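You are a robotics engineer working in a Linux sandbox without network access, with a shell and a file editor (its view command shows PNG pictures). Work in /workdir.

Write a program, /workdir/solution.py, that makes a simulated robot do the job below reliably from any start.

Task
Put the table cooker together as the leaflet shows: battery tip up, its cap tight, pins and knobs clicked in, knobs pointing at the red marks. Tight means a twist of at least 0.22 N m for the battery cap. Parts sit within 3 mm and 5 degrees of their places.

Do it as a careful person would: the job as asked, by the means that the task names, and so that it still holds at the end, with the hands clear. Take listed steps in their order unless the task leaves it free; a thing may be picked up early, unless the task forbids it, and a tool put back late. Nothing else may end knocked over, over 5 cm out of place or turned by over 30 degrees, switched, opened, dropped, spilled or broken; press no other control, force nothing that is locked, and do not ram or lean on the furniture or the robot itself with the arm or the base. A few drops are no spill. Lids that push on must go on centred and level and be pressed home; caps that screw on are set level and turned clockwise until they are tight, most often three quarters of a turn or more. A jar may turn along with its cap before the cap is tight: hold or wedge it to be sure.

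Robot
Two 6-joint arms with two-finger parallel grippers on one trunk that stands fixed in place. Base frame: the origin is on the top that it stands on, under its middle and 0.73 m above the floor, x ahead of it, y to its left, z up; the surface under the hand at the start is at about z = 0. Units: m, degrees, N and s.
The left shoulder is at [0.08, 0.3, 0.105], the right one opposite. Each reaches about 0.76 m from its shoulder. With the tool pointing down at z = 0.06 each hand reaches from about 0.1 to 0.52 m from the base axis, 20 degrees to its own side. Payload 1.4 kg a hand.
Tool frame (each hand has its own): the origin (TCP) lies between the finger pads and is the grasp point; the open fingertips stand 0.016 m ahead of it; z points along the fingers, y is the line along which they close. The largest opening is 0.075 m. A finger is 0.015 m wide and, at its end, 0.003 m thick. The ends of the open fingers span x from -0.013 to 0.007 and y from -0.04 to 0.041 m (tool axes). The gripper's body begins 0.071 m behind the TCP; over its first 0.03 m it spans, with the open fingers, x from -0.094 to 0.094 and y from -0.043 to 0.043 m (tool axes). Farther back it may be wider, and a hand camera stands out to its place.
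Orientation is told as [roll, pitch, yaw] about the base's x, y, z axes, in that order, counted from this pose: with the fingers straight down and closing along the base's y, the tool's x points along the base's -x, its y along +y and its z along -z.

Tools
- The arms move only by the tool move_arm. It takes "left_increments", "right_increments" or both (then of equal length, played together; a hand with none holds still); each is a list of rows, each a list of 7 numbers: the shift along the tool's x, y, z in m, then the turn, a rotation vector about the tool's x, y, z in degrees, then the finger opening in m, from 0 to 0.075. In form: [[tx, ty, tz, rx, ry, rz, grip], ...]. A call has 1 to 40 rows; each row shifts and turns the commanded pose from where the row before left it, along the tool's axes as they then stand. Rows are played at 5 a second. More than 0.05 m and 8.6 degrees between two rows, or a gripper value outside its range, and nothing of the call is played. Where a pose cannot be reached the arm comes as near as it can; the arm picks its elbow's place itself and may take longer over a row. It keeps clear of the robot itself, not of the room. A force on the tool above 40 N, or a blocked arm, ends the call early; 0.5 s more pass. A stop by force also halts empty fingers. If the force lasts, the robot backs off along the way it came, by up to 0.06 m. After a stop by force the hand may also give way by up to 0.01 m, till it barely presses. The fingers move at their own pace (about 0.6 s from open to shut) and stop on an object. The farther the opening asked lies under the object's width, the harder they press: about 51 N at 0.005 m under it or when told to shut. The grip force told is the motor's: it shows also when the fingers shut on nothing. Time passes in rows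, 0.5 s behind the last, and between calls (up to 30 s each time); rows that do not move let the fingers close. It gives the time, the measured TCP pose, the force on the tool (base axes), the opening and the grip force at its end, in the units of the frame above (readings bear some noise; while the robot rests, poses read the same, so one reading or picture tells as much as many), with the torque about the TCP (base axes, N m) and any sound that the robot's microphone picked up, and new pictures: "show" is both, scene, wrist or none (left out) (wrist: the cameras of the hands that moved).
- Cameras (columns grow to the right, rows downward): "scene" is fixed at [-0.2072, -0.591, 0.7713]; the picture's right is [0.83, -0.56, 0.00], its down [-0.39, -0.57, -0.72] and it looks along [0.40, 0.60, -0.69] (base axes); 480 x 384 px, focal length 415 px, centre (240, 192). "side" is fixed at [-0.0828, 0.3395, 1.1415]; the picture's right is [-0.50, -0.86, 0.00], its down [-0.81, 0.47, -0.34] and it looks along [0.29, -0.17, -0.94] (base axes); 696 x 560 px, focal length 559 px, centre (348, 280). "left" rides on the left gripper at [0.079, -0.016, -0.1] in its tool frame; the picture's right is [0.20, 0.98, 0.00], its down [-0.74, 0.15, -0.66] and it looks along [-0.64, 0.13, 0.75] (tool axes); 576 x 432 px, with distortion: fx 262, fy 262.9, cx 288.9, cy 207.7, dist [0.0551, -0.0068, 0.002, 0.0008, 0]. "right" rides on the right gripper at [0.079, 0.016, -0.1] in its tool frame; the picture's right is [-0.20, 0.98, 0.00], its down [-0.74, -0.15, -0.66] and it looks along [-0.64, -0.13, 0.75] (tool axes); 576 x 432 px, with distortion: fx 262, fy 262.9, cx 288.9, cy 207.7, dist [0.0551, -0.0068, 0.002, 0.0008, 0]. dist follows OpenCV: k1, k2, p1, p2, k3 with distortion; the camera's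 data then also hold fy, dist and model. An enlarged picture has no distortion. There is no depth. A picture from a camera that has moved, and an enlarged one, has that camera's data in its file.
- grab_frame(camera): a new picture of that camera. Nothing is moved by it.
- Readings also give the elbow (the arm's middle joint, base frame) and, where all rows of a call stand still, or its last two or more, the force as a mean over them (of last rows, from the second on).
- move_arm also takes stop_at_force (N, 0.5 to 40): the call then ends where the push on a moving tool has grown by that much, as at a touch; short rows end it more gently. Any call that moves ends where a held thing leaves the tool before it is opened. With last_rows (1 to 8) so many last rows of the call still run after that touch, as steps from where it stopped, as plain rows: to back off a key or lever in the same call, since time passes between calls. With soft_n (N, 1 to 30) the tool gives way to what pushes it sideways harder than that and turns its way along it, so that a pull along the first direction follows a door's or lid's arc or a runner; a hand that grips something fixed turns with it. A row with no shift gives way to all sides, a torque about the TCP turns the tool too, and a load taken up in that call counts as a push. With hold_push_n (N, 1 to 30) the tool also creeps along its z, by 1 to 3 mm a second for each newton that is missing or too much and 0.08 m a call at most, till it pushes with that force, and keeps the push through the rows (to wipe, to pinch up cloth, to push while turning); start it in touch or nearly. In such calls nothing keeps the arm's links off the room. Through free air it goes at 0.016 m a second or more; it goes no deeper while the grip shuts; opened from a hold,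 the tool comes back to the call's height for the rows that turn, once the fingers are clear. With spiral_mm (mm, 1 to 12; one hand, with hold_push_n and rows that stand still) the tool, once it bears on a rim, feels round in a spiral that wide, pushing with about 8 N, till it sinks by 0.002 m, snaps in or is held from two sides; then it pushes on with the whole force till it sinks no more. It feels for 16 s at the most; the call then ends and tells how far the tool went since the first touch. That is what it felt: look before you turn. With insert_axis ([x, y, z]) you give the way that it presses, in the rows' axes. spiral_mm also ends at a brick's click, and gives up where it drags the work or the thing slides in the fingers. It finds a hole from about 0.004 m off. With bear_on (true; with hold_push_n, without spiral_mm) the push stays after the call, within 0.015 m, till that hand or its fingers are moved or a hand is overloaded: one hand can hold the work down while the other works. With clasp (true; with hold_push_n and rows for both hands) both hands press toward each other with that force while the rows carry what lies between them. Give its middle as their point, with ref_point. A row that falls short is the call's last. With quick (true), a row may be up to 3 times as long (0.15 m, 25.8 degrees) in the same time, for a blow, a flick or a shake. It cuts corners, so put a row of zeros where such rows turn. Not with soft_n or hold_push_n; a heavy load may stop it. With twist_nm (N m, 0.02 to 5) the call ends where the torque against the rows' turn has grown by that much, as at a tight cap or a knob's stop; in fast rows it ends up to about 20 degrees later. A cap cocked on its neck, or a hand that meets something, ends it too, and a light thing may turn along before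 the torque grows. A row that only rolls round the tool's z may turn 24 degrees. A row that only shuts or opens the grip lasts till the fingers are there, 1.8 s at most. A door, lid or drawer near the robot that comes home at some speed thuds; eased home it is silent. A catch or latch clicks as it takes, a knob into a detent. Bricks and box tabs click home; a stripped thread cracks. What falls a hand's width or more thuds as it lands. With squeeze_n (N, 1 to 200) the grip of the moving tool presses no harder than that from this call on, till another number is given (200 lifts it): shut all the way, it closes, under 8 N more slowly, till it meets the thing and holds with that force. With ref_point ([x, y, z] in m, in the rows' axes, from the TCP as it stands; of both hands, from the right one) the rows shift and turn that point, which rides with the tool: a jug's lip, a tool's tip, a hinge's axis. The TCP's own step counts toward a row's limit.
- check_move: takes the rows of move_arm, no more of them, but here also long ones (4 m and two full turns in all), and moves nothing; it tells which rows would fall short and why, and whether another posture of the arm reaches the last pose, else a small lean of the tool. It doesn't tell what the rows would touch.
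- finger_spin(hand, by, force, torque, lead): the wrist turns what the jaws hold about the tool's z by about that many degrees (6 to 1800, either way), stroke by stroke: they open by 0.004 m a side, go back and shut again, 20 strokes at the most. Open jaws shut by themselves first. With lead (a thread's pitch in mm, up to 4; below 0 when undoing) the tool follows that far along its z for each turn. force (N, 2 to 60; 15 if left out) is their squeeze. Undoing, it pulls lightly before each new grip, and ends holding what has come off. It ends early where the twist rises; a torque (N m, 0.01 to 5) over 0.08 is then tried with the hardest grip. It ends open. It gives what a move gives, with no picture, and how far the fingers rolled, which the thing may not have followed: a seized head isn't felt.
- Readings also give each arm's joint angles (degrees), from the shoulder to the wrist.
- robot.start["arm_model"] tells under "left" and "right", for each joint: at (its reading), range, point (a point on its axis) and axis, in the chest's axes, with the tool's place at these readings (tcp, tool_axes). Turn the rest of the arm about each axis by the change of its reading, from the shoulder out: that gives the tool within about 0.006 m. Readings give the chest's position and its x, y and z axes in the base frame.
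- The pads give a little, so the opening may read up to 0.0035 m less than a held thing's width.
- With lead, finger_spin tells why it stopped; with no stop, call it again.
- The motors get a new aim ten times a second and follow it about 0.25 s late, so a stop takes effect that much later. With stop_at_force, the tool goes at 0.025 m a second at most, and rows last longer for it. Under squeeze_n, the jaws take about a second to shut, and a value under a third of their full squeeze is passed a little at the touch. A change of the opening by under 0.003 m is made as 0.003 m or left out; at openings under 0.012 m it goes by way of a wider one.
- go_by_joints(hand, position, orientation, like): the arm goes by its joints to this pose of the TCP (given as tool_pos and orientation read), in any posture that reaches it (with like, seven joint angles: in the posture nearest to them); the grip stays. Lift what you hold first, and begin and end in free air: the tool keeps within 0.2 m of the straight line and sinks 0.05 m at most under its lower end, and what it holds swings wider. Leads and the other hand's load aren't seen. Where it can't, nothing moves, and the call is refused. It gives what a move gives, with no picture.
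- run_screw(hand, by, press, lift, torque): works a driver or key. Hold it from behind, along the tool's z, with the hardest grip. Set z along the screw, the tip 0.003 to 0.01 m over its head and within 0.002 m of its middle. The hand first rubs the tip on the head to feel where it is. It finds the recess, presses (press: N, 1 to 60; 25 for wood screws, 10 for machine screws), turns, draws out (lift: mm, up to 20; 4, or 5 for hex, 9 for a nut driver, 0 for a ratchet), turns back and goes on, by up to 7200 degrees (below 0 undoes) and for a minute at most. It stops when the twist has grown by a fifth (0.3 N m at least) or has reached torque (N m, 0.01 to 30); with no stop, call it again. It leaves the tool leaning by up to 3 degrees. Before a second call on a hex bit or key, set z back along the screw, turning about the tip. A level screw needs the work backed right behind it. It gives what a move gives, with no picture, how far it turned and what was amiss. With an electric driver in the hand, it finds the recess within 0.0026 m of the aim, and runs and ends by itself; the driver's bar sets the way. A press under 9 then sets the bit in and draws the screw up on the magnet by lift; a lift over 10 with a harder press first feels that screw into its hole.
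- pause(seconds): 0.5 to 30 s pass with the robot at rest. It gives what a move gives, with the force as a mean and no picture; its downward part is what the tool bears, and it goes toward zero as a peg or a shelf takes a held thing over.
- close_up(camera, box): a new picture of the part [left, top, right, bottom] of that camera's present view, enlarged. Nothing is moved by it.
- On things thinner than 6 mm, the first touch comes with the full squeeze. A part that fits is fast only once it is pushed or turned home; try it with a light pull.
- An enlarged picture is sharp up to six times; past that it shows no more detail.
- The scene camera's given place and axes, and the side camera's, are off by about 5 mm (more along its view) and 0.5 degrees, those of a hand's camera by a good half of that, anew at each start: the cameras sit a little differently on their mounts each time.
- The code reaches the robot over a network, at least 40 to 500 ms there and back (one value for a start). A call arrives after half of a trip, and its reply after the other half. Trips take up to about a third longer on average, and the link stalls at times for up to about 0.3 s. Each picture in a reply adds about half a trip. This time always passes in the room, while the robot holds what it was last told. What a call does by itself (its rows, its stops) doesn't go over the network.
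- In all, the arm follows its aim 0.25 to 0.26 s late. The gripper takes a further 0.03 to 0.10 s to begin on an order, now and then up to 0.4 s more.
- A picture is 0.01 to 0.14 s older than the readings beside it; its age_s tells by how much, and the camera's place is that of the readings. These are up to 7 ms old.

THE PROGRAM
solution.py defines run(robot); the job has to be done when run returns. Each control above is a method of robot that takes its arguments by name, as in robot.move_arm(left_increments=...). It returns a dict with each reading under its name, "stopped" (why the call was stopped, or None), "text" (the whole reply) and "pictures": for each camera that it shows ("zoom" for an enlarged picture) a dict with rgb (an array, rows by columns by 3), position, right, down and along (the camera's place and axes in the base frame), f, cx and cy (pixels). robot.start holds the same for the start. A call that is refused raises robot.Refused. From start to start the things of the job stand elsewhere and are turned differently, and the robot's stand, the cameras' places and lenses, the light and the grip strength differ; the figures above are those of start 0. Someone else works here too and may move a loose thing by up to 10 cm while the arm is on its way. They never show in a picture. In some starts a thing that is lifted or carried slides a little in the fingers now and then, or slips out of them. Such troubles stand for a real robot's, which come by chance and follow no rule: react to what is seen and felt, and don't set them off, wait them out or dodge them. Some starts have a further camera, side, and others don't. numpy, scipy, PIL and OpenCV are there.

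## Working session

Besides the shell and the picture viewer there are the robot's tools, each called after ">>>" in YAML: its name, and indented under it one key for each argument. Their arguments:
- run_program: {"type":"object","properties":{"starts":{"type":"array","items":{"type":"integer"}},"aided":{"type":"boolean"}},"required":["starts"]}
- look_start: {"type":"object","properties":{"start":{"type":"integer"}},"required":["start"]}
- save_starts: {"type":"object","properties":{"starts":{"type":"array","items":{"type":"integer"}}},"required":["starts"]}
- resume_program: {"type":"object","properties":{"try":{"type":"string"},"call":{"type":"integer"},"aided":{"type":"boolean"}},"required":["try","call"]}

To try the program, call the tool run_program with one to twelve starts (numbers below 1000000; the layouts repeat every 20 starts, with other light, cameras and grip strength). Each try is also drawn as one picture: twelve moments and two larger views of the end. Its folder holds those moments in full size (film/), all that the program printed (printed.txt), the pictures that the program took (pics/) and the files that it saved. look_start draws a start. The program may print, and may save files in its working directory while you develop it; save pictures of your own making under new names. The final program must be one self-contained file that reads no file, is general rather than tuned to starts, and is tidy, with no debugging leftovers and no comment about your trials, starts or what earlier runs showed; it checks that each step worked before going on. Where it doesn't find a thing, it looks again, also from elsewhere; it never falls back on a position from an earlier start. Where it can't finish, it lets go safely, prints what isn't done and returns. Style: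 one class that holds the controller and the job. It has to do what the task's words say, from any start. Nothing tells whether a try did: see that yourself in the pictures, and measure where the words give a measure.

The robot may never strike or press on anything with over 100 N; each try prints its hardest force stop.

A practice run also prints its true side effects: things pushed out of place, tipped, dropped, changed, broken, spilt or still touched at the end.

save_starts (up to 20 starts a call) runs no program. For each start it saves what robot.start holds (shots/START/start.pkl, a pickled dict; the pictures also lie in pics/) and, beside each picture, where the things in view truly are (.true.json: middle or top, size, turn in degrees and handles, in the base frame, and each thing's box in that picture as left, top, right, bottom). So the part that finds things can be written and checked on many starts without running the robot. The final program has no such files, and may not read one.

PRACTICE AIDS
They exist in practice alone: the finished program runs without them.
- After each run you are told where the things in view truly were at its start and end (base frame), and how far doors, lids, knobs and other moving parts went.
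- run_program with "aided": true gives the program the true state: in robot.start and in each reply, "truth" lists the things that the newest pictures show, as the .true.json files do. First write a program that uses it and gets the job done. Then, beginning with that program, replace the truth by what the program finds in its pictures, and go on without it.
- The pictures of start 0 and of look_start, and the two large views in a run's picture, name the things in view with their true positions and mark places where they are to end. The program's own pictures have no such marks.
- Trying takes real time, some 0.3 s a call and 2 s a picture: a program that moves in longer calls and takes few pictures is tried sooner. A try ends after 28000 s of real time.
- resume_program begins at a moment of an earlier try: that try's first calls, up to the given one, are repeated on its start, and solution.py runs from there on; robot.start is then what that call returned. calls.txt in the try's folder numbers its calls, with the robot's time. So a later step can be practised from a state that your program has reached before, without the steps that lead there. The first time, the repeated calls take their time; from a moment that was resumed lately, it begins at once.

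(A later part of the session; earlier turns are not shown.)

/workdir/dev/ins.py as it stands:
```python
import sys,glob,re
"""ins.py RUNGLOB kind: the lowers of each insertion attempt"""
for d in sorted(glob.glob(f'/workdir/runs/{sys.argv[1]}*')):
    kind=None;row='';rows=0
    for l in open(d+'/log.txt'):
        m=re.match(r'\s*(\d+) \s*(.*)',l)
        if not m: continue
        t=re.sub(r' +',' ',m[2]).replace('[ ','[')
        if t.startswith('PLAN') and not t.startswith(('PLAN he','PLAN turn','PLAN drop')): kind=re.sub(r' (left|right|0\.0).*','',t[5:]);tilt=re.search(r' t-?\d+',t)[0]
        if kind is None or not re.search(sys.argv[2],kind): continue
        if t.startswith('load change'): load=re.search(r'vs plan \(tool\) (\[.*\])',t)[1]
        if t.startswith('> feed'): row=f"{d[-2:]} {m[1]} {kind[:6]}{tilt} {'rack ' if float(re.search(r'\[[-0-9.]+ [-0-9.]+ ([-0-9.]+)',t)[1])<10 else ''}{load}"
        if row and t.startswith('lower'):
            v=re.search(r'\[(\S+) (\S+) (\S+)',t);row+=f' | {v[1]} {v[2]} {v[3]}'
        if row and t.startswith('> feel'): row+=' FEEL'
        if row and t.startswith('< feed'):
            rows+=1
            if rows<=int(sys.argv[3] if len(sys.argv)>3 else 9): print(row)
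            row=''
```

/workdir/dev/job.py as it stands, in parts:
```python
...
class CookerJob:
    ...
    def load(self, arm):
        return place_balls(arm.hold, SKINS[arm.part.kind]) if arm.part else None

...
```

View /tmp/a.png

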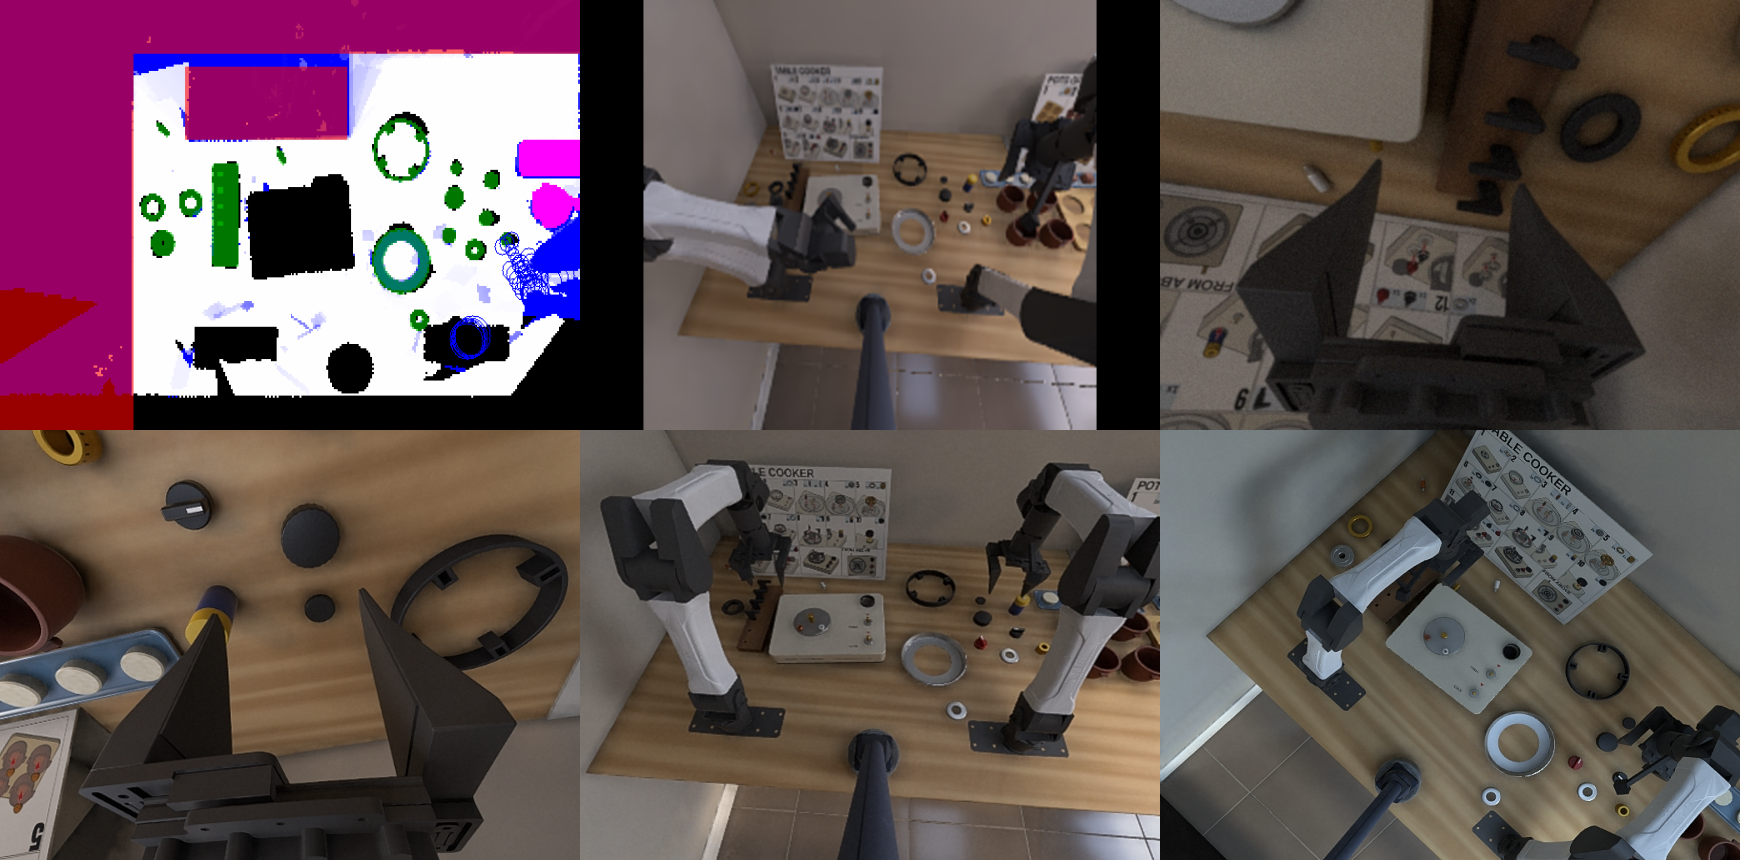

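```bash
cd /workdir/dev; python - <<'EOF'
import json,glob,collections
R=collections.defaultdict(list)
for s in range(20):
    for f in glob.glob(f'/workdir/shots/{s}/**/*.true.json',recursive=True):
        d=json.load(open(f));T=d if isinstance(d,list) else d.get('things',[])
        for t in T: R[t['name']].append((s,t))
for k,v in R.items(): print(k,len(v),{a:b for a,b in v[0][1].items() if a in('size','middle','top')})
EOF
cat mc.py; cat pl.py | head -30
```

```text
table cooker 80 {'size': [0.27, 0.222, 0.087]}
drip pan 80 {'size': [0.159, 0.159, 0.018]}
burner head 80 {'size': [0.056, 0.056, 0.02]}
inner flame crown 80 {'size': [0.026, 0.026, 0.022]}
brass flame ring 80 {'size': [0.058, 0.057, 0.012]}
flame ring cover 80 {'size': [0.059, 0.058, 0.012]}
crown cover 80 {'size': [0.029, 0.029, 0.014]}
wind guard 80 {'size': [0.141, 0.141, 0.022]}
pot rest 320 {'size': [0.04, 0.006, 0.056]}
battery 80 {'size': [0.033, 0.033, 0.061]}
knob collar 160 {'size': [0.044, 0.044, 0.008]}
spark plug 80 {'size': [0.011, 0.011, 0.035]}
import sys,os,glob;sys.path.insert(0,'/workdir/dev');os.chdir('/tmp')
from pl import *
"""mc.py 'indices' samples [layouts]: plan with random joint zeros"""
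only,n=eval(sys.argv[1]),int(sys.argv[2]);layouts=eval(sys.argv[3]) if len(sys.argv)>3 else range(20)
S={}
for d in sorted(glob.glob('/workdir/runs/0[12]*')):
    if d[-12:-9]>='016' or d[-13:-10]>='016':
        try: j=state(d);S[int(d.split('start')[1])%20]=d
        except Exception: pass
rng=np.random.default_rng(5)
for L in layouts:
  if L not in S: print(L,'no survey');continue
  out=[];moves=[]
  for k in range(n):
    j=state(S[L])
    for a in j.arms:
        a.zero=rng.normal(size=6)*np.repeat([.6,2.5],3)*DEG;a.reading=a.park-a.zero
        a.root=pose(p=-(forward(a.told_root,a.home+a.zero)-forward(a.told_root,a.home))[:3,3])@a.told_root
    c=0
    for i,p in enumerate(j.parts):
        o=f'{i}:';bad=False
        if p.kind=='pot rest' and i in only: j.choose_seat(p)
        for s in range(6*(i in only)):
            try: m=j.plan(p)
            except RuntimeError: o+=' NONE';bad=True;break
            if j.daring: o+=f' D{j.daring*1e3:.0f}'
            w=m.source.part;c+=1
            if w.kind==p.kind: w.T,p.T=p.T,w.T;w=p
            else: o+=' clear'
            w.T=m.target.T;o+=' '+show(m)
            if m.final: break
        else: bad=i in only
        p.T=j.cooker.T@p.seat;p.done=True
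        if i==14 and i in only:
            try: m=j.plan_turning(p)
            except RuntimeError: o+=' NOTURN';bad=True
        if bad or 'D5' in o: out.append(f'[{k} q3 {j.left.zero[3]/DEG:.1f}] '+o)
    moves.append(c)
  print(L,moves,' | '.join(out),flush=True)
import sys,os,glob;sys.path.insert(0,'/workdir/dev');os.chdir('/tmp')
from debug import *
def show(m):
    G=m.grasp.T
    return f"{m.arm.side[0]}{'' if m.final else '>top' if m.target.T[2,3]>.05 else '>stage'} c{m.cost:.1f} "+('E' if abs(G[2,1])>.9 else f"t{np.arccos(-G[2,2])/DEG*np.sign(-G[2,0]):.0f}")
def state(d):
    j=load(d+'/ck_survey.pkl')
    j.daring=0;j.cap_tight=False;j.cooker.seen=[];j.rack.seen=[]
    for p in j.parts: p.setbacks=np.zeros((2,len(GRASPS[p.kind]),1));p.last=None
    for a in j.arms: a.barred=[]
    for p,(k,x,y,z,a) in zip(j.parts,STEPS): p.seat=shift(x*MM,y*MM,z*MM)@turn(2,a*DEG);p.T=laid_down(k,p.T) if k in PINS else upright(p.T,0 if k!='pot rest' else .004)
    return j
if __name__=='__main__':
  only=eval(sys.argv[2]) if len(sys.argv)>2 else range(19);quiet=len(sys.argv)>3
  for d in sorted(glob.glob(f'/workdir/runs/{sys.argv[1]}*')):
    if not os.path.exists(d+'/ck_survey.pkl'): continue
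    j=state(d);out=[]
    for i,p in enumerate(j.parts):
        o=f'{i}:';t=time.time();worst=0
        if p.kind=='pot rest' and i in only: j.choose_seat(p);o=f'{i}({yaw_of(p.seat)/DEG:.0f}):'
        for _ in range(5*(i in only)):
            try: m=j.plan(p)
            except RuntimeError: o+=' NONE';worst=99;break
            if j.daring: o+=f' DARE{j.daring*1e3}';worst=99
            w=m.source.part;worst=max(worst,m.cost)
            if w.kind==p.kind: w.T,p.T=p.T,w.T;w=p
            else: o+=' clear '+w.kind
            w.T=m.target.T;o+=' '+show(m)
            if m.final: break
        p.T=j.cooker.T@p.seat;p.done=True
```

```bash
cd /workdir/dev; for s in 110 112 117; do echo "== $s"; python lg.py 023_start$s | cut -c1-2600; done; echo; python lg.py 023_start114 | cut -c1-2500
```

```text
== 110
70 > search arr(200, 304) list19  | 139 *drip pan right F c0.3 t27 | 170 ok | 170 *wind guard right F c4.8 t30 | 201 EXTRA {'right OOR': "row 1 (row 1: the arm can't take that pose from this posture; short by 0.0 m and 3.0 degrees)"} | 205 ok | 205 *pot rest left F c1.9 t0 | 219 *dropping it | 221 ! pick: ('dropped on purpose') | 224 > search_rest pot rest [0.45 0.34 0.05]  | 228 *pot rest left F c1.6 t0 | 262 ok | 262 *pot rest left F c0.8 t20 | 274 *dropping it | 276 ! pick: ('dropped on purpose') | 279 > search_rest pot rest [0.38 0.34 0.05]  | 283 *pot rest left F c0.9 t-10 | 317 < feel_round 0.01319 | 333 ok | 333 *pot rest left F c1.7 t10 | 347 *dropping it | 349 ! pick: ('dropped on purpose') | 352 > search_rest pot rest [0.34 0.34 0.04]  | 356 *pot rest left F c3.7 t10 | 389 ok | 389 ! advance: ('the hands cannot get at the pot rest') | 406 ! fit_part: ('the pot rest could not be fitted: the hands cannot get at the pot rest') | 
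== 112
72 > search arr(200, 304) list19  | 164 *drip pan right F c0.3 t27 | 198 ok | 198 *wind guard right F c2.7 t20 | 230 ok | 230 *pot rest left F c1.9 t-5 | 244 *dropping it | 246 ! pick: ('dropped on purpose') | 249 > search_rest pot rest [0.49 0.33 0.05]  | 253 > search_rest pot rest [0.49 0.33 0.05]  | 257 > search_rest pot rest [0.49 0.33 0.05]  | 261 > search_rest pot rest [0.56 0.33 0.05]  | 265 > search_rest pot rest [0.54 0.38 0.05]  | 269 > search_rest pot rest [0.49 0.4 0.05]  | 273 > search_rest pot rest [0.44 0.38 0.05]  | 277 > search_rest pot rest [0.42 0.33 0.05]  | 277 > search_rest pot rest [0.44 0.28 0.05]  | 281 > search_rest pot rest [0.49 0.26 0.05]  | 285 > search_rest pot rest [0.54 0.28 0.05]  | 289 > search_rest pot rest [0.61 0.33 0.05]  | 289 > search_rest pot rest [0.57 0.41 0.05]  | 289 > search_rest pot rest [0.49 0.45 0.05]  | 293 > search_rest pot rest [0.4 0.41 0.05]  | 297 > search_rest pot rest [0.37 0.33 0.05]  | 301 > search_rest pot rest [0.4 0.24 0.05]  | 305 > search_rest pot rest [0.49 0.21 0.05]  | 309 > search_rest pot rest [0.57 0.24 0.05]  | 309 ! advance: LookupError('the pot rest is nowhere to be seen') | 309 *pot rest left F c0.3 t10 | 318 ! approach: ('the fingers do not get round the pot rest') | 320 *pot rest left F c0.5 t20 | 329 ! approach: ('the fingers do not get round the pot rest') | 331 *pot rest left F c1.0 t5 | 340 ! approach: ('the fingers do not get round the pot rest') | 342 *pot rest left F c1.9 t30 | 351 ! approach: ('the fingers do not get round the pot rest') | 353 *pot rest left F c2.3 t10 | 362 ! approach: ('the fingers do not get round the pot rest') | 364 *pot rest left F c2.5 t20 | 373 ! approach: ('the fingers do not get round the pot rest') | 375 *pot rest left F c3.0 t5 | 384 ! approach: ('the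 fingers do not get round the pot rest') | 386 *pot rest left F c3.9 t30 | 395 ! approach: ('the fingers do not get round the pot rest') | 397 *pot rest left F c4.3 t10 | 405 ! approach: ('the fingers do not get round the pot rest') | 407 *pot rest left F c0.2 t10 | 421 *dropping it | 423 ! pick: ('dropped on purpose') | 426 > search_rest pot rest [0.37 0.33 0.04]  | 430 *pot rest left F c0.3 t10 | 438 ! approach: ('the fingers do not get round the pot rest') | 440 *pot rest left F c0.2 t10 | 473 ok | 473 *pot rest left F c0.5 t-20 | 478 < pick False | 478 > search_rest pot rest [0.45 0.33 0. ]  | 482 > search_rest pot rest [0.45 0.33 0. ]  | 486 > search_rest pot rest [0.45 0.33 0. ]  | 490 > search_rest pot rest [0.52 0.33 0. ]  | 494 > search_rest pot rest [0.5 0.38 0. ]  | 498 > search_rest 
== 117
71 > search arr(200, 304) list19  | 71 STOPPED refused go_by_joints was refused: it found no way there; nothing moved | 178 *drip pan left F c0.4 t27 | 210 ok | 210 *copper pin left F c5.6 t-45 | 214 < pick False | 214 > search_cooker copper pin  | 214 > search arr(200, 304) (copper pin)  | 219 *copper pin left F c3.9 t-45 | 249 < feel_round 0.007104 | 255 {'snap'} | 261 chk v261 0.86 [-0.1 0.1 0.4 0.3 3.1 -0. ] | 261 *white pin left f c0.0 t100 | 286 *white pin left F c4.9 t-45 | 317 < feel_round 0.009395 | 323 {'snap'} | 329 ok | 329 *burner head left F c1.4 t10 | 359 ok | 359 *flame ring left F c1.1 t-10 | 389 ok | 389 *crown left F c0.8 t10 | 418 ok | 418 *ring cover left F c6.0 t38 | 452 ok | 452 *crown cover left F c1.3 t-20 | 483 ok | 483 *wind guard left F c4.4 t-20 | 519 ok | 519 *pot rest left f c14.2 t-40 | 528 ! approach: ('the fingers do not get round the pot rest') | 530 *pot rest left F c14.3 t-45 | 559 EXTRA {'left OOR': "row 1 (row 1: the arm would meet the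 robot's body; short by 0.014 m and 0.0 degrees)"} | 561 < feel_round 0.01238 | 562 EXTRA {'left OOR': "row 1 (row 1: the arm would meet the robot's body; short by 0.004 m and 2.0 degrees)"} | 576 < feel_round 0.01615 | 578 EXTRA {'left OOR': "row 1 (row 1: the arm would meet the robot's body; short by 0.01 m and 0.0 degrees)"} | 588 EXTRA {'left OOR': "row 1 (row 1: the arm would meet the robot's body; short by 0.003 m and 1.0 degrees)"} | 591 < feel_round 0.01453 | 592 EXTRA {'left OOR': "row 1 (row 1: the arm would meet the robot's body; short by 0.003 m and 2.0 degrees)"} | 594 EXTRA {'left OOR': "row 1 (row 1: the arm would meet the robot's body; short by 0.004 m and 2.0 degrees)"} | 596 EXTRA {'left OOR': "row 1 (row 1: the arm would meet the robot's body; short by 0.007 m and 0.0 degrees)"} | 598 EXTRA {'left OOR': "row 1 (row 1: the arm would meet the robot's body; short by 0.005 m and 2.0 degrees)"} | 608 EXTRA {'left OOR': "row 1 (row 1: the arm would meet the robot's body; short by 0.003 m and 1.0 degrees)"} | 610 EXTRA {'left OOR': "row 12 (row 12: the arm would meet the robot's body; short by 0.005 m and 2.0 degrees)"} | 612 EXTRA {'left OOR': "row 14 (row 14: the arm would meet the robot's body; short by 0.005 m and 2.0 degrees)"} | 614 EXTRA {'left OOR': "row 12 (row 12: the arm would meet the robot's body; short by 0.005 m and 2.0 degrees)"} | 615 < feel_round 0.01686 | 616 EXTRA {'left OOR': "row 1 (row 1: the arm would meet the robot's body; short by 0.004 m and 1.0 degrees)"} | 618 ! insert: ('the pot rest does not go in') | 620 *held f c4.9 [323.3 407.8 64.0 yaw -12

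70 > search arr(200, 304) list19  | 188 *drip pan right F c0.2 t27 | 200 *dropping it | 202 ! pick: ('dropped on purpose') | 205 > search_cooker drip pan  | 205 > search arr(200, 304) (drip pan)  | 210 *drip pan right F c0.5 t-29 | 242 ok | 242 *copper pin left f c0.0 t-80 | 255 *dropping it | 257 ! pick: ('dropped on purpose') | 260 > search_cooker copper pin  | 260 > search arr(200, 304) (copper pin)  | 265 *copper pin left f c0.1 t-90 | 287 *copper pin left F c3.9 t-45 | 316 < feel_round 0.007077 | 321 {'snap'} | 327 ok | 327 *burner head left F c0.4 t10 | 331 < pick False | 331 > search_cooker burner head  | 331 > search arr(200, 304) (burner head)  | 336 *burner head left F c1.1 t-20 | 346 *dropping it | 348 ! pick: ('dropped on purpose') | 351 > search_cooker burner head  | 351 > search arr(200, 304) (burner head)  | 356 *burner head left F c1.3 t-10 | 386 ok | 386 *crown right F c2.6 t-30 | 399 *dropping it | 401 ! pick: ('dropped on purpose') | 404 > search_cooker crown  | 404 > search arr(200, 304) (crown)  | 409 *crown right F c2.6 t30 | 438 ok | 438 *crown cover right F c2.9 t30 | 450 *dropping it | 452 ! pick: ('dropped on purpose') | 455 > search_cooker crown cover  | 455 > search arr(200, 304) (crown cover)  | 460 *crown cover right F c3.7 t-30 | 466 *hemmed 1 False | 497 ok | 497 *wind guard right F c3.0 t20 | 507 *dropping it | 509 ! pick: ('dropped on purpose') | 512 > search_cooker wind guard  | 512 > search arr(200, 304) (wind guard)  | 517 *wind guard right F c3.2 t20 | 548 ok | 548 *battery right F c1.5 t20 | 561 *dropping it | 563 ! pick: ('dropped on purpose') | 566 > search_cooker battery  | 566 > search arr(200, 304) (battery)  | 735 > search_cooker battery  | 735 > search arr(200, 304) (battery)  | 898 > search_cooker battery  | 898 > search arr(200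, 304) (battery)  | 1065 ! advance: LookupError('the battery is nowhere to be seen') | 1065 *cap right F c0.2 t10 | 1076 *dropping it | 1078 ! pick: ('dropped on purpose') | 1081 > search_cooker cap  | 1081 > search arr(200, 304) (cap)  | 1086 *cap right F c0.2 t-10 | 1119 chk v1119 0.74 [2.5 0.2 -2.4 0.3 0.5 -0. ] | 1119 *turn left stroke 150 t10 | 1136 ST148.6 | 1144 ST148.9 | 1153 ST148.9 | 1162 ST149.0 | 1171 SF123.1 | 1179 SF0.2 | 1185 SF0.2 | 1188 *collar right F c1.5 t0 | 1202 *dropping it | 1204 ! pick: ('dropped on purpose') | 1207 > search_cooker collar  | 1207 > search arr(200, 304) (collar)  | 1212 *collar right F c1.5 t10 | 1241 ok | 1241 *black knob right F c0.9 t10 | 1246
```

```bash
cd /workdir/dev; python ins.py 023 'drip pan|wind guard' 3 | cut -c1-170; grep -a "^ 17[0-9]\|^ 18[0-2]" ../runs/023_start111/log.txt | grep -a "settle\|lower\|OOR\|REAL" | cut -c1-200; grep -a "CHECKMOVE\|PLAN flame" ../runs/023_start118/log.txt | head -5 | cut -c1-260; sed -n 145,164p src/1_base.py
```

```text
03 165 drip p t27 [-2.5 -0.1 1.6] | 0.9 2. 12.2 | 0.8 6.8 2.3 | -0.3 2. -1.7
03 483 wind g t20 [-1.5 -0.8 1.9] | -0.3 2.1 7.7 | -1.8 2.8 -0.3
04 161 drip p t27 [-2.3 -2.1 -2.7] | -0.7 1.4 11.9 | 0.3 6.3 4. | 0.7 -0.4 -0.6
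10 163 drip p t27 [-0.2 0.5 0.3] | -0.6 2.6 8.9 | -2.6 1.8 -1.9
10 197 wind g t30 [-0.1 -1.1 2.7] | 0.7 3. 6.6 | -1. 3.3 -1.8
11 177 drip p t27 [-2.3 1.2 -1.3] | -0.3 1.2 11.8 | 0.6 6.7 1.2
12 191 drip p t27 [-3.5 0.1 -0. ] | -0.6 0.9 10.6 | -0.3 2.3 -1.8
12 223 wind g t20 [0.7 -1.5 3.9] | -1.7 4.4 8.8 | -1. 4.1 -1.3
14 234 drip p t-29 [-1.5 1.5 -2. ] | 1.4 1.6 12.6 | 0.7 6.9 2.4 | -0.4 0.7 -3.3
14 541 wind g t20 [-1.9 0.2 2.2] | -1.5 -1.2 9.8 | -2. -1.6 -1.
17 202 drip p t27 [-0.9 -0.8 -0.8] | -0.1 1. 11.9 | -1.5 5.2 3.7 | -1.5 0.7 -0.9
17 511 wind g t-20 [-2.1 0.9 -0.6] | 2.1 2.4 13.2 | 2.1 4. 5.7 | 1.6 3.6 -2.
18 229 drip p t27 [-4.4 0. -0.2] | 0.6 0.4 10.9 | -0.2 1.9 -1.4
79 162 drip p t27 [-0.7 1.2 -1.6] | 1.7 3.7 8.1 | -0.8 3.5 -0.6
80 210 drip p t27 [-0.4 0.3 -0.1] | 1.3 1.8 11.4 | -0.9 4.3 1.4 | -1.3 2.2 -2.1
80 631 wind g t10 [-1.9 0.2 -2. ] | 0.1 2.2 18.5 | -0.3 1.9 16.7 | -0.4 1.7 15. | -0.2 1.7 13.5 | -0.6 2.2 12.1 | -1.2 2.3 4.5 | -1.2 2.4 4.7 FEEL | 0.2 1.2 5.6 | 0.2 2. 
80 651 wind g t10 [-3.2 0. -2. ] | 1.5 0.3 18.8 | 1. 1.2 18.1 FEEL | -1.5 1.1 14.8 | -2.2 2. 12.7 | -3.4 1.6 4.4 | -3.3 1. 4.6
81 166 drip p t27 [-2.5 0.4 -1. ] | 0.6 0.1 11.4 | -1.7 1.8 -1.9
81 551 wind g t10 [-1. -0.7 3.7] | -0.1 0.1 14.2 | -2.8 1.9 8.2 | -2. 0.7 -1.4
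 170     lower 33.0 -> 23.4 [-1.   9.3 23.4  2.1  0.3  0.2] F [-2.1, -4.5, -2.5]
 172     settle x2 [ 0.5 -3.   5.4 -1.1 -0.2 -0.1] sag [ 0.02 -0.79 -0.45 -1.   -0.17  0.2 ]
 177     settle x3 [ 0.7 -1.5  0.7 -0.2  0.   0. ] sag [ 0.1  -0.61 -0.82 -1.   -0.25  0.19]
 178      lower 13.0 -> 11.8 [-0.3  1.2 11.8  0.3 -0.  -0.1] F [-1.0, -1.4, -1.7]
 179      lower 9.8 -> 1.1 [ 0.6  6.7  1.2  1.6 -0.1 -0. ] F [-2.2, -3.6, -2.0]
 243   PLAN flame ring  left final=False c0.2 t-10 [252.7 419.4 0.0 yaw -0.0 tilt 0.0] -> [80.0 460.0 0.0 yaw -20.0 tilt 0.0] cpu 1
 446   PLAN flame ring  left final=True c0.4 t-10 [80.0 460.0 0.0 yaw -20.0 tilt 0.0] -> [340.4 168.8 77.0 yaw 93.3 tilt 0.0] cpu 0
 448     CHECKMOVE left hand would fall short: row 28 (row 28: the arm would meet the robot's body; short by 0.009 m and 0.0 degrees; no clear posture reaches the last pose from here; it does with the tool turned by [-14.0, 5.0, 3.0] degrees about the base axe
 450   PLAN flame ring  left final=True c0.8 t-20 [80.0 460.0 0.0 yaw -170.0 tilt 0.0] -> [340.4 168.8 77.0 yaw 93.3 tilt 0.0] cpu 0
 452     CHECKMOVE left hand would fall short: row 34 (row 34: the arm would meet the robot's body; short by 0.043 m and 1.0 degrees; no clear posture reaches the last pose from here; it does with the tool turned by [-28.0, -4.0, -10.0] degrees about the base 
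def push_lead(root, q, point):
    """How far the joints must be led beyond postures for a point of the tool to push down with one newton."""
    heights = apply(forward(root, q[..., None, :] + 1e-6 * np.eye(7, 6)), point[None])[..., 0, 2]
    return (heights[..., 6:] - heights[..., :6]) / 1e-6 / STIFFNESS


def shake(sizes):
    """Rows of a quick to and fro in all joints, in dead bands, that end on a zero."""
    return (sizes * np.resize([0, 1, 0, -1], len(sizes))[::-1])[:, None] * [1.3, 1, -1, 1, 1, 1]


def dead_band(q):
    """How far friction lets each joint trail its command; it grows with the load."""
    turret, upper, fore, wrist, _ = links(np.eye(4), q)
    shoulder, elbow, hand = [(link - turret)[:3, 3] @ turret[:3, 0] for link in (upper, fore, wrist)]
    at_elbow = 21 * (hand - elbow)
    at_shoulder = at_elbow + 31 * (elbow - shoulder)
    return np.radians([.3, .17 + .13 * abs(at_shoulder), .17 + .13 * abs(at_elbow), .75, .8, .7])
```

```bash
cd /workdir/dev; cat ed.py; sed -n 100,208p src/2_solids.py; sed -n 62,82p src/6_class.py; grep -n "setbacks\|\.seat\b" src/*.py | cut -c1-150
```

```text
def sub(name,old,new,count=1):
    import glob
    f=glob.glob(f'/workdir/dev/src/{name}*.py')[0];s=open(f).read();assert s.count(old)>=1,(name,old);assert count!=1 or s.count(old)==1,('many',old)
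    open(f,'w').write(s.replace(old,new))
def between(name,start,end,new):
    import glob
    f=glob.glob(f'/workdir/dev/src/{name}*.py')[0];s=open(f).read();a=s.index(start);b=s.index(end,a+1) if end else len(s)
    open(f,'w').write(s[:a]+new+s[b:])
def distance(solids, points):
    """Signed distance of points from the solids; a lower bound where they are far off."""
    best = np.full(len(points), np.inf)
    for s in solids:
        d = box_distance(s.low, s.high, points)
        near = d < .07
        if s.profile is None:
            outside = (points[near] @ s.planes[:, :3].T + s.planes[:, 3]).max(1)
            d[near] = np.where(outside > 0, np.maximum(outside, d[near]), outside)
        else:
            local = points[near] - s.at
            P = np.c_[norm(local[:, :2], axis=1), local[:, 2]][:, None] - s.profile
            D = np.roll(s.profile, -1, 0) - s.profile
            t = np.clip((P * D).sum(2) / (D * D).sum(1), 0, 1)
            crossed = ((P[..., 1] >= 0) != (P[..., 1] >= D[:, 1])) & (
                (P[..., 0] * D[:, 1] - P[..., 1] * D[:, 0]) * D[:, 1] < 0)
            d[near] = norm(P - t[..., None] * D, axis=2).min(1) * (1 - 2 * (crossed.sum(1) % 2))
        best = np.minimum(best, d)
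    return best


@np.errstate(all='ignore')
def cast(solids, origins, rays, near=0.):
    """Where in (near, 1) the rays origin + t * ray first hit, and which solid (-1: none)."""
    origins, near = np.broadcast_to(origins, rays.shape), np.broadcast_to(near, len(rays))
    best, which = np.ones(len(rays)), np.full(len(rays), -1)
    for k, s in enumerate(solids):
        a, b = (s.low - 1e-6 - origins) / rays, (s.high + 1e-6 - origins) / rays
        i = np.flatnonzero(np.maximum(np.minimum(a, b).max(1), near)
                           < np.minimum(np.maximum(a, b).min(1), best))
        if not len(i):
            continue
        if s.profile is None:
            slope = rays[i] @ s.planes[:, :3].T
            t = -(origins[i] @ s.planes[:, :3].T + s.planes[:, 3]) / slope
            enter = np.maximum(np.where(slope < 0, t, -np.inf).max(1), near[i])
            t = np.where(enter < np.where(slope >= 0, t, np.inf).min(1) - 1e-5, enter, np.inf)
        else:
            t = profile_hits(s.profile, origins[i] - s.at, rays[i])
            t = np.where(t > near[i, None], t, np.inf).min(1)
        i, t = i[t < best[i]], t[t < best[i]]
        best[i], which[i] = t, k
    return best, which


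def profile_hits(V, origins, rays):
    """Where rays meet each flat or conical face of a turned solid (inf: nowhere)."""
    D = np.roll(V, -1, 0) - V
    flat = abs(D[:, 1]) < 1e-7
    A, B, C = [(u[:, :2] * v[:, :2]).sum(1)[:, None]
               for u, v in ((rays, rays), (origins, rays), (origins, origins))]
    z, dz = origins[:, 2:], rays[:, 2:]
    t = (V[flat, 1] - z) / dz
    along = (np.sqrt(A * t * t + 2 * B * t + C) - V[flat, 0]) / D[flat, 0]
    hits = [np.where((along >= 0) & (along <= 1), t, np.inf)]
    V, D = V[~flat], D[~flat]
    r, dr = V[:, 0] + D[:, 0] / D[:, 1] * (z - V[:, 1]), D[:, 0] / D[:, 1] * dz
    a, b, c = A - dr * dr, B - r * dr, C - r * r
    root = np.sqrt(b * b - a * c)
    for t in ((-b - root) / a, (-b + root) / a):
        along = (z + t * dz - V[:, 1]) / D[:, 1]
        hits.append(np.where((along >= 0) & (along <= 1) & (root > 1e-7), t, np.inf))
    return np.hstack(hits)


def in_sight(scenery, points, eye):
    """Which points no (solids, pose) of the scenery hides from the eye."""
    free = np.ones(len(points), bool)
    for solids, T in scenery:
        P = apply(inv(T), points[free])
        rays = apply(inv(T), eye) - P
        free[free] = cast(solids, P, rays, .25 * MM / norm(rays, axis=1))[1] < 0
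    return free


def outline(solids, eye, step):
    """Points, tangents and edge numbers along the edges that face the eye."""
    pieces = []

    def add_line(a, b):
        count = int(norm(b - a) / step + .5)
        t = (np.arange(count)[:, None] + .5) / max(count, 1)
        pieces.append((a + t * (b - a), np.tile((b - a) / norm(b - a), (count, 1))))

    for s in solids:
        if s.profile is None:
            front, back = [((eye - s.edges[:, 0]) * s.edges[:, j]).sum(1) > 0 for j in (2, 3)]
            for a, b, _, _ in s.edges[(front ^ back) | (front & s.sharp)]:
                add_line(a, b)
            continue
        c, D = eye - s.at, np.roll(s.profile, -1, 0) - s.profile
        N = D[:, ::-1] * [1, -1]
        for i, (r, z) in enumerate(s.profile):
            if r > 0:
                angles = np.linspace(0, 2 * np.pi, max(int(2 * np.pi * r / step), 12), endpoint=False)
                U = np.c_[np.cos(angles), np.sin(angles), 0 * angles]
                front, back = [n[0] * (U @ c - r) + n[1] * (c[2] - z) > 0 for n in (N[i - 1], N[i])]
                U = U[front ^ back if i in s.smooth else front | back]
                pieces.append((s.at + U * r + z * Z, np.cross(Z, U)))
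            if abs(D[i, 1]) > 1.2 * MM and 2 * r + D[i, 0] > 0:
                grazing = (r - N[i, 1] * (c[2] - z) / N[i, 0]) / (norm(c[:2]) + 1e-9)
                for sign in (1, -1) if abs(grazing) < 1 else ():
                    a = np.arctan2(c[1], c[0]) + sign * np.arccos(grazing)
                    B = np.array([[np.cos(a), np.sin(a), 0], Z])
                    add_line(s.at + s.profile[i] @ B, s.at + (s.profile[i] + D[i]) @ B)
    points, tangents = map(np.vstack, zip(*pieces))
    return points, tangents, np.repeat(np.arange(len(pieces)), [len(p) for p, _ in pieces])



def interpolate(start, end, stride, angle):
    """Postures from start to end, so close that hand and wrist move by stride and turn by angle."""
    *_, wrist, tool = links(np.eye(4), np.linspace(start, end, 9))
    steps = offset(tool[:-1], tool[1:])
    count = 8 * max(norm(steps[:, :3], axis=1).max() / stride, norm(steps[:, 3:], axis=1).max() / angle,
                    norm(np.diff(wrist[:, :3, 3], axis=0), axis=1).max() / stride)
    return np.linspace(start, end, int(count) + 2)


class CookerJob:
    """The controller of both arms and the job that it does."""

    def __init__(self, robot):
        self.robot, self.reply = robot, robot.start
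        self.random = np.random.default_rng(1)
        self.arms = [self.new_arm(side) for side in SHOULDER]
        self.left, self.right = self.arms
        self.cooker, self.rack = [Record(name=kind, kind=kind, T=None, seen=[], done=True) for kind in ('cooker', 'rack')]
        self.parts = [Record(name=kind, kind=kind, seat=shift(x * MM, y * MM, z * MM) @ turn(2, angle * DEG), T=None,
                             last=None, merit=0, done=False, setbacks=np.zeros((2, len(GRASPS[kind]), 1)))
src/6_class.py:82:                             last=None, merit=0, done=False, setbacks=np.zeros((2, len(GRASPS[kind]), 1)))
src/9a_plan.py:7:        poses, grasps, setbacks = symmetries(part.kind, T), grasps or GRASPS[part.kind], 0 if grasps else part.setbacks
src/9a_plan.py:21:        costs += (np.array([grasp.cost for grasp in grasps])[:, None] + setbacks) / 2
src/9a_plan.py:65:        slots = [self.cooker.T @ other.seat for other in self.parts if other.kind == part.kind and guard]
src/9a_plan.py:122:        place = self.cooker.T @ part.seat
src/9a_plan.py:164:            part.seat, hardest.seat = hardest.seat, part.seat
src/9a_plan.py:186:        move = to_seat and self.best_move(hand, self.site(part, self.cooker.T @ part.seat, 'seat', grasps))
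src/9b_handle.py:305:            cap.T = pose(cap.T[:3, :3], (self.cooker.T @ cap.seat)[:3, 3] - Z * CAP_PITCH * np.clip(self.cap_turns, 0, 2))
src/9b_handle.py:396:            move.source.part.setbacks[move.choice] += 2
```

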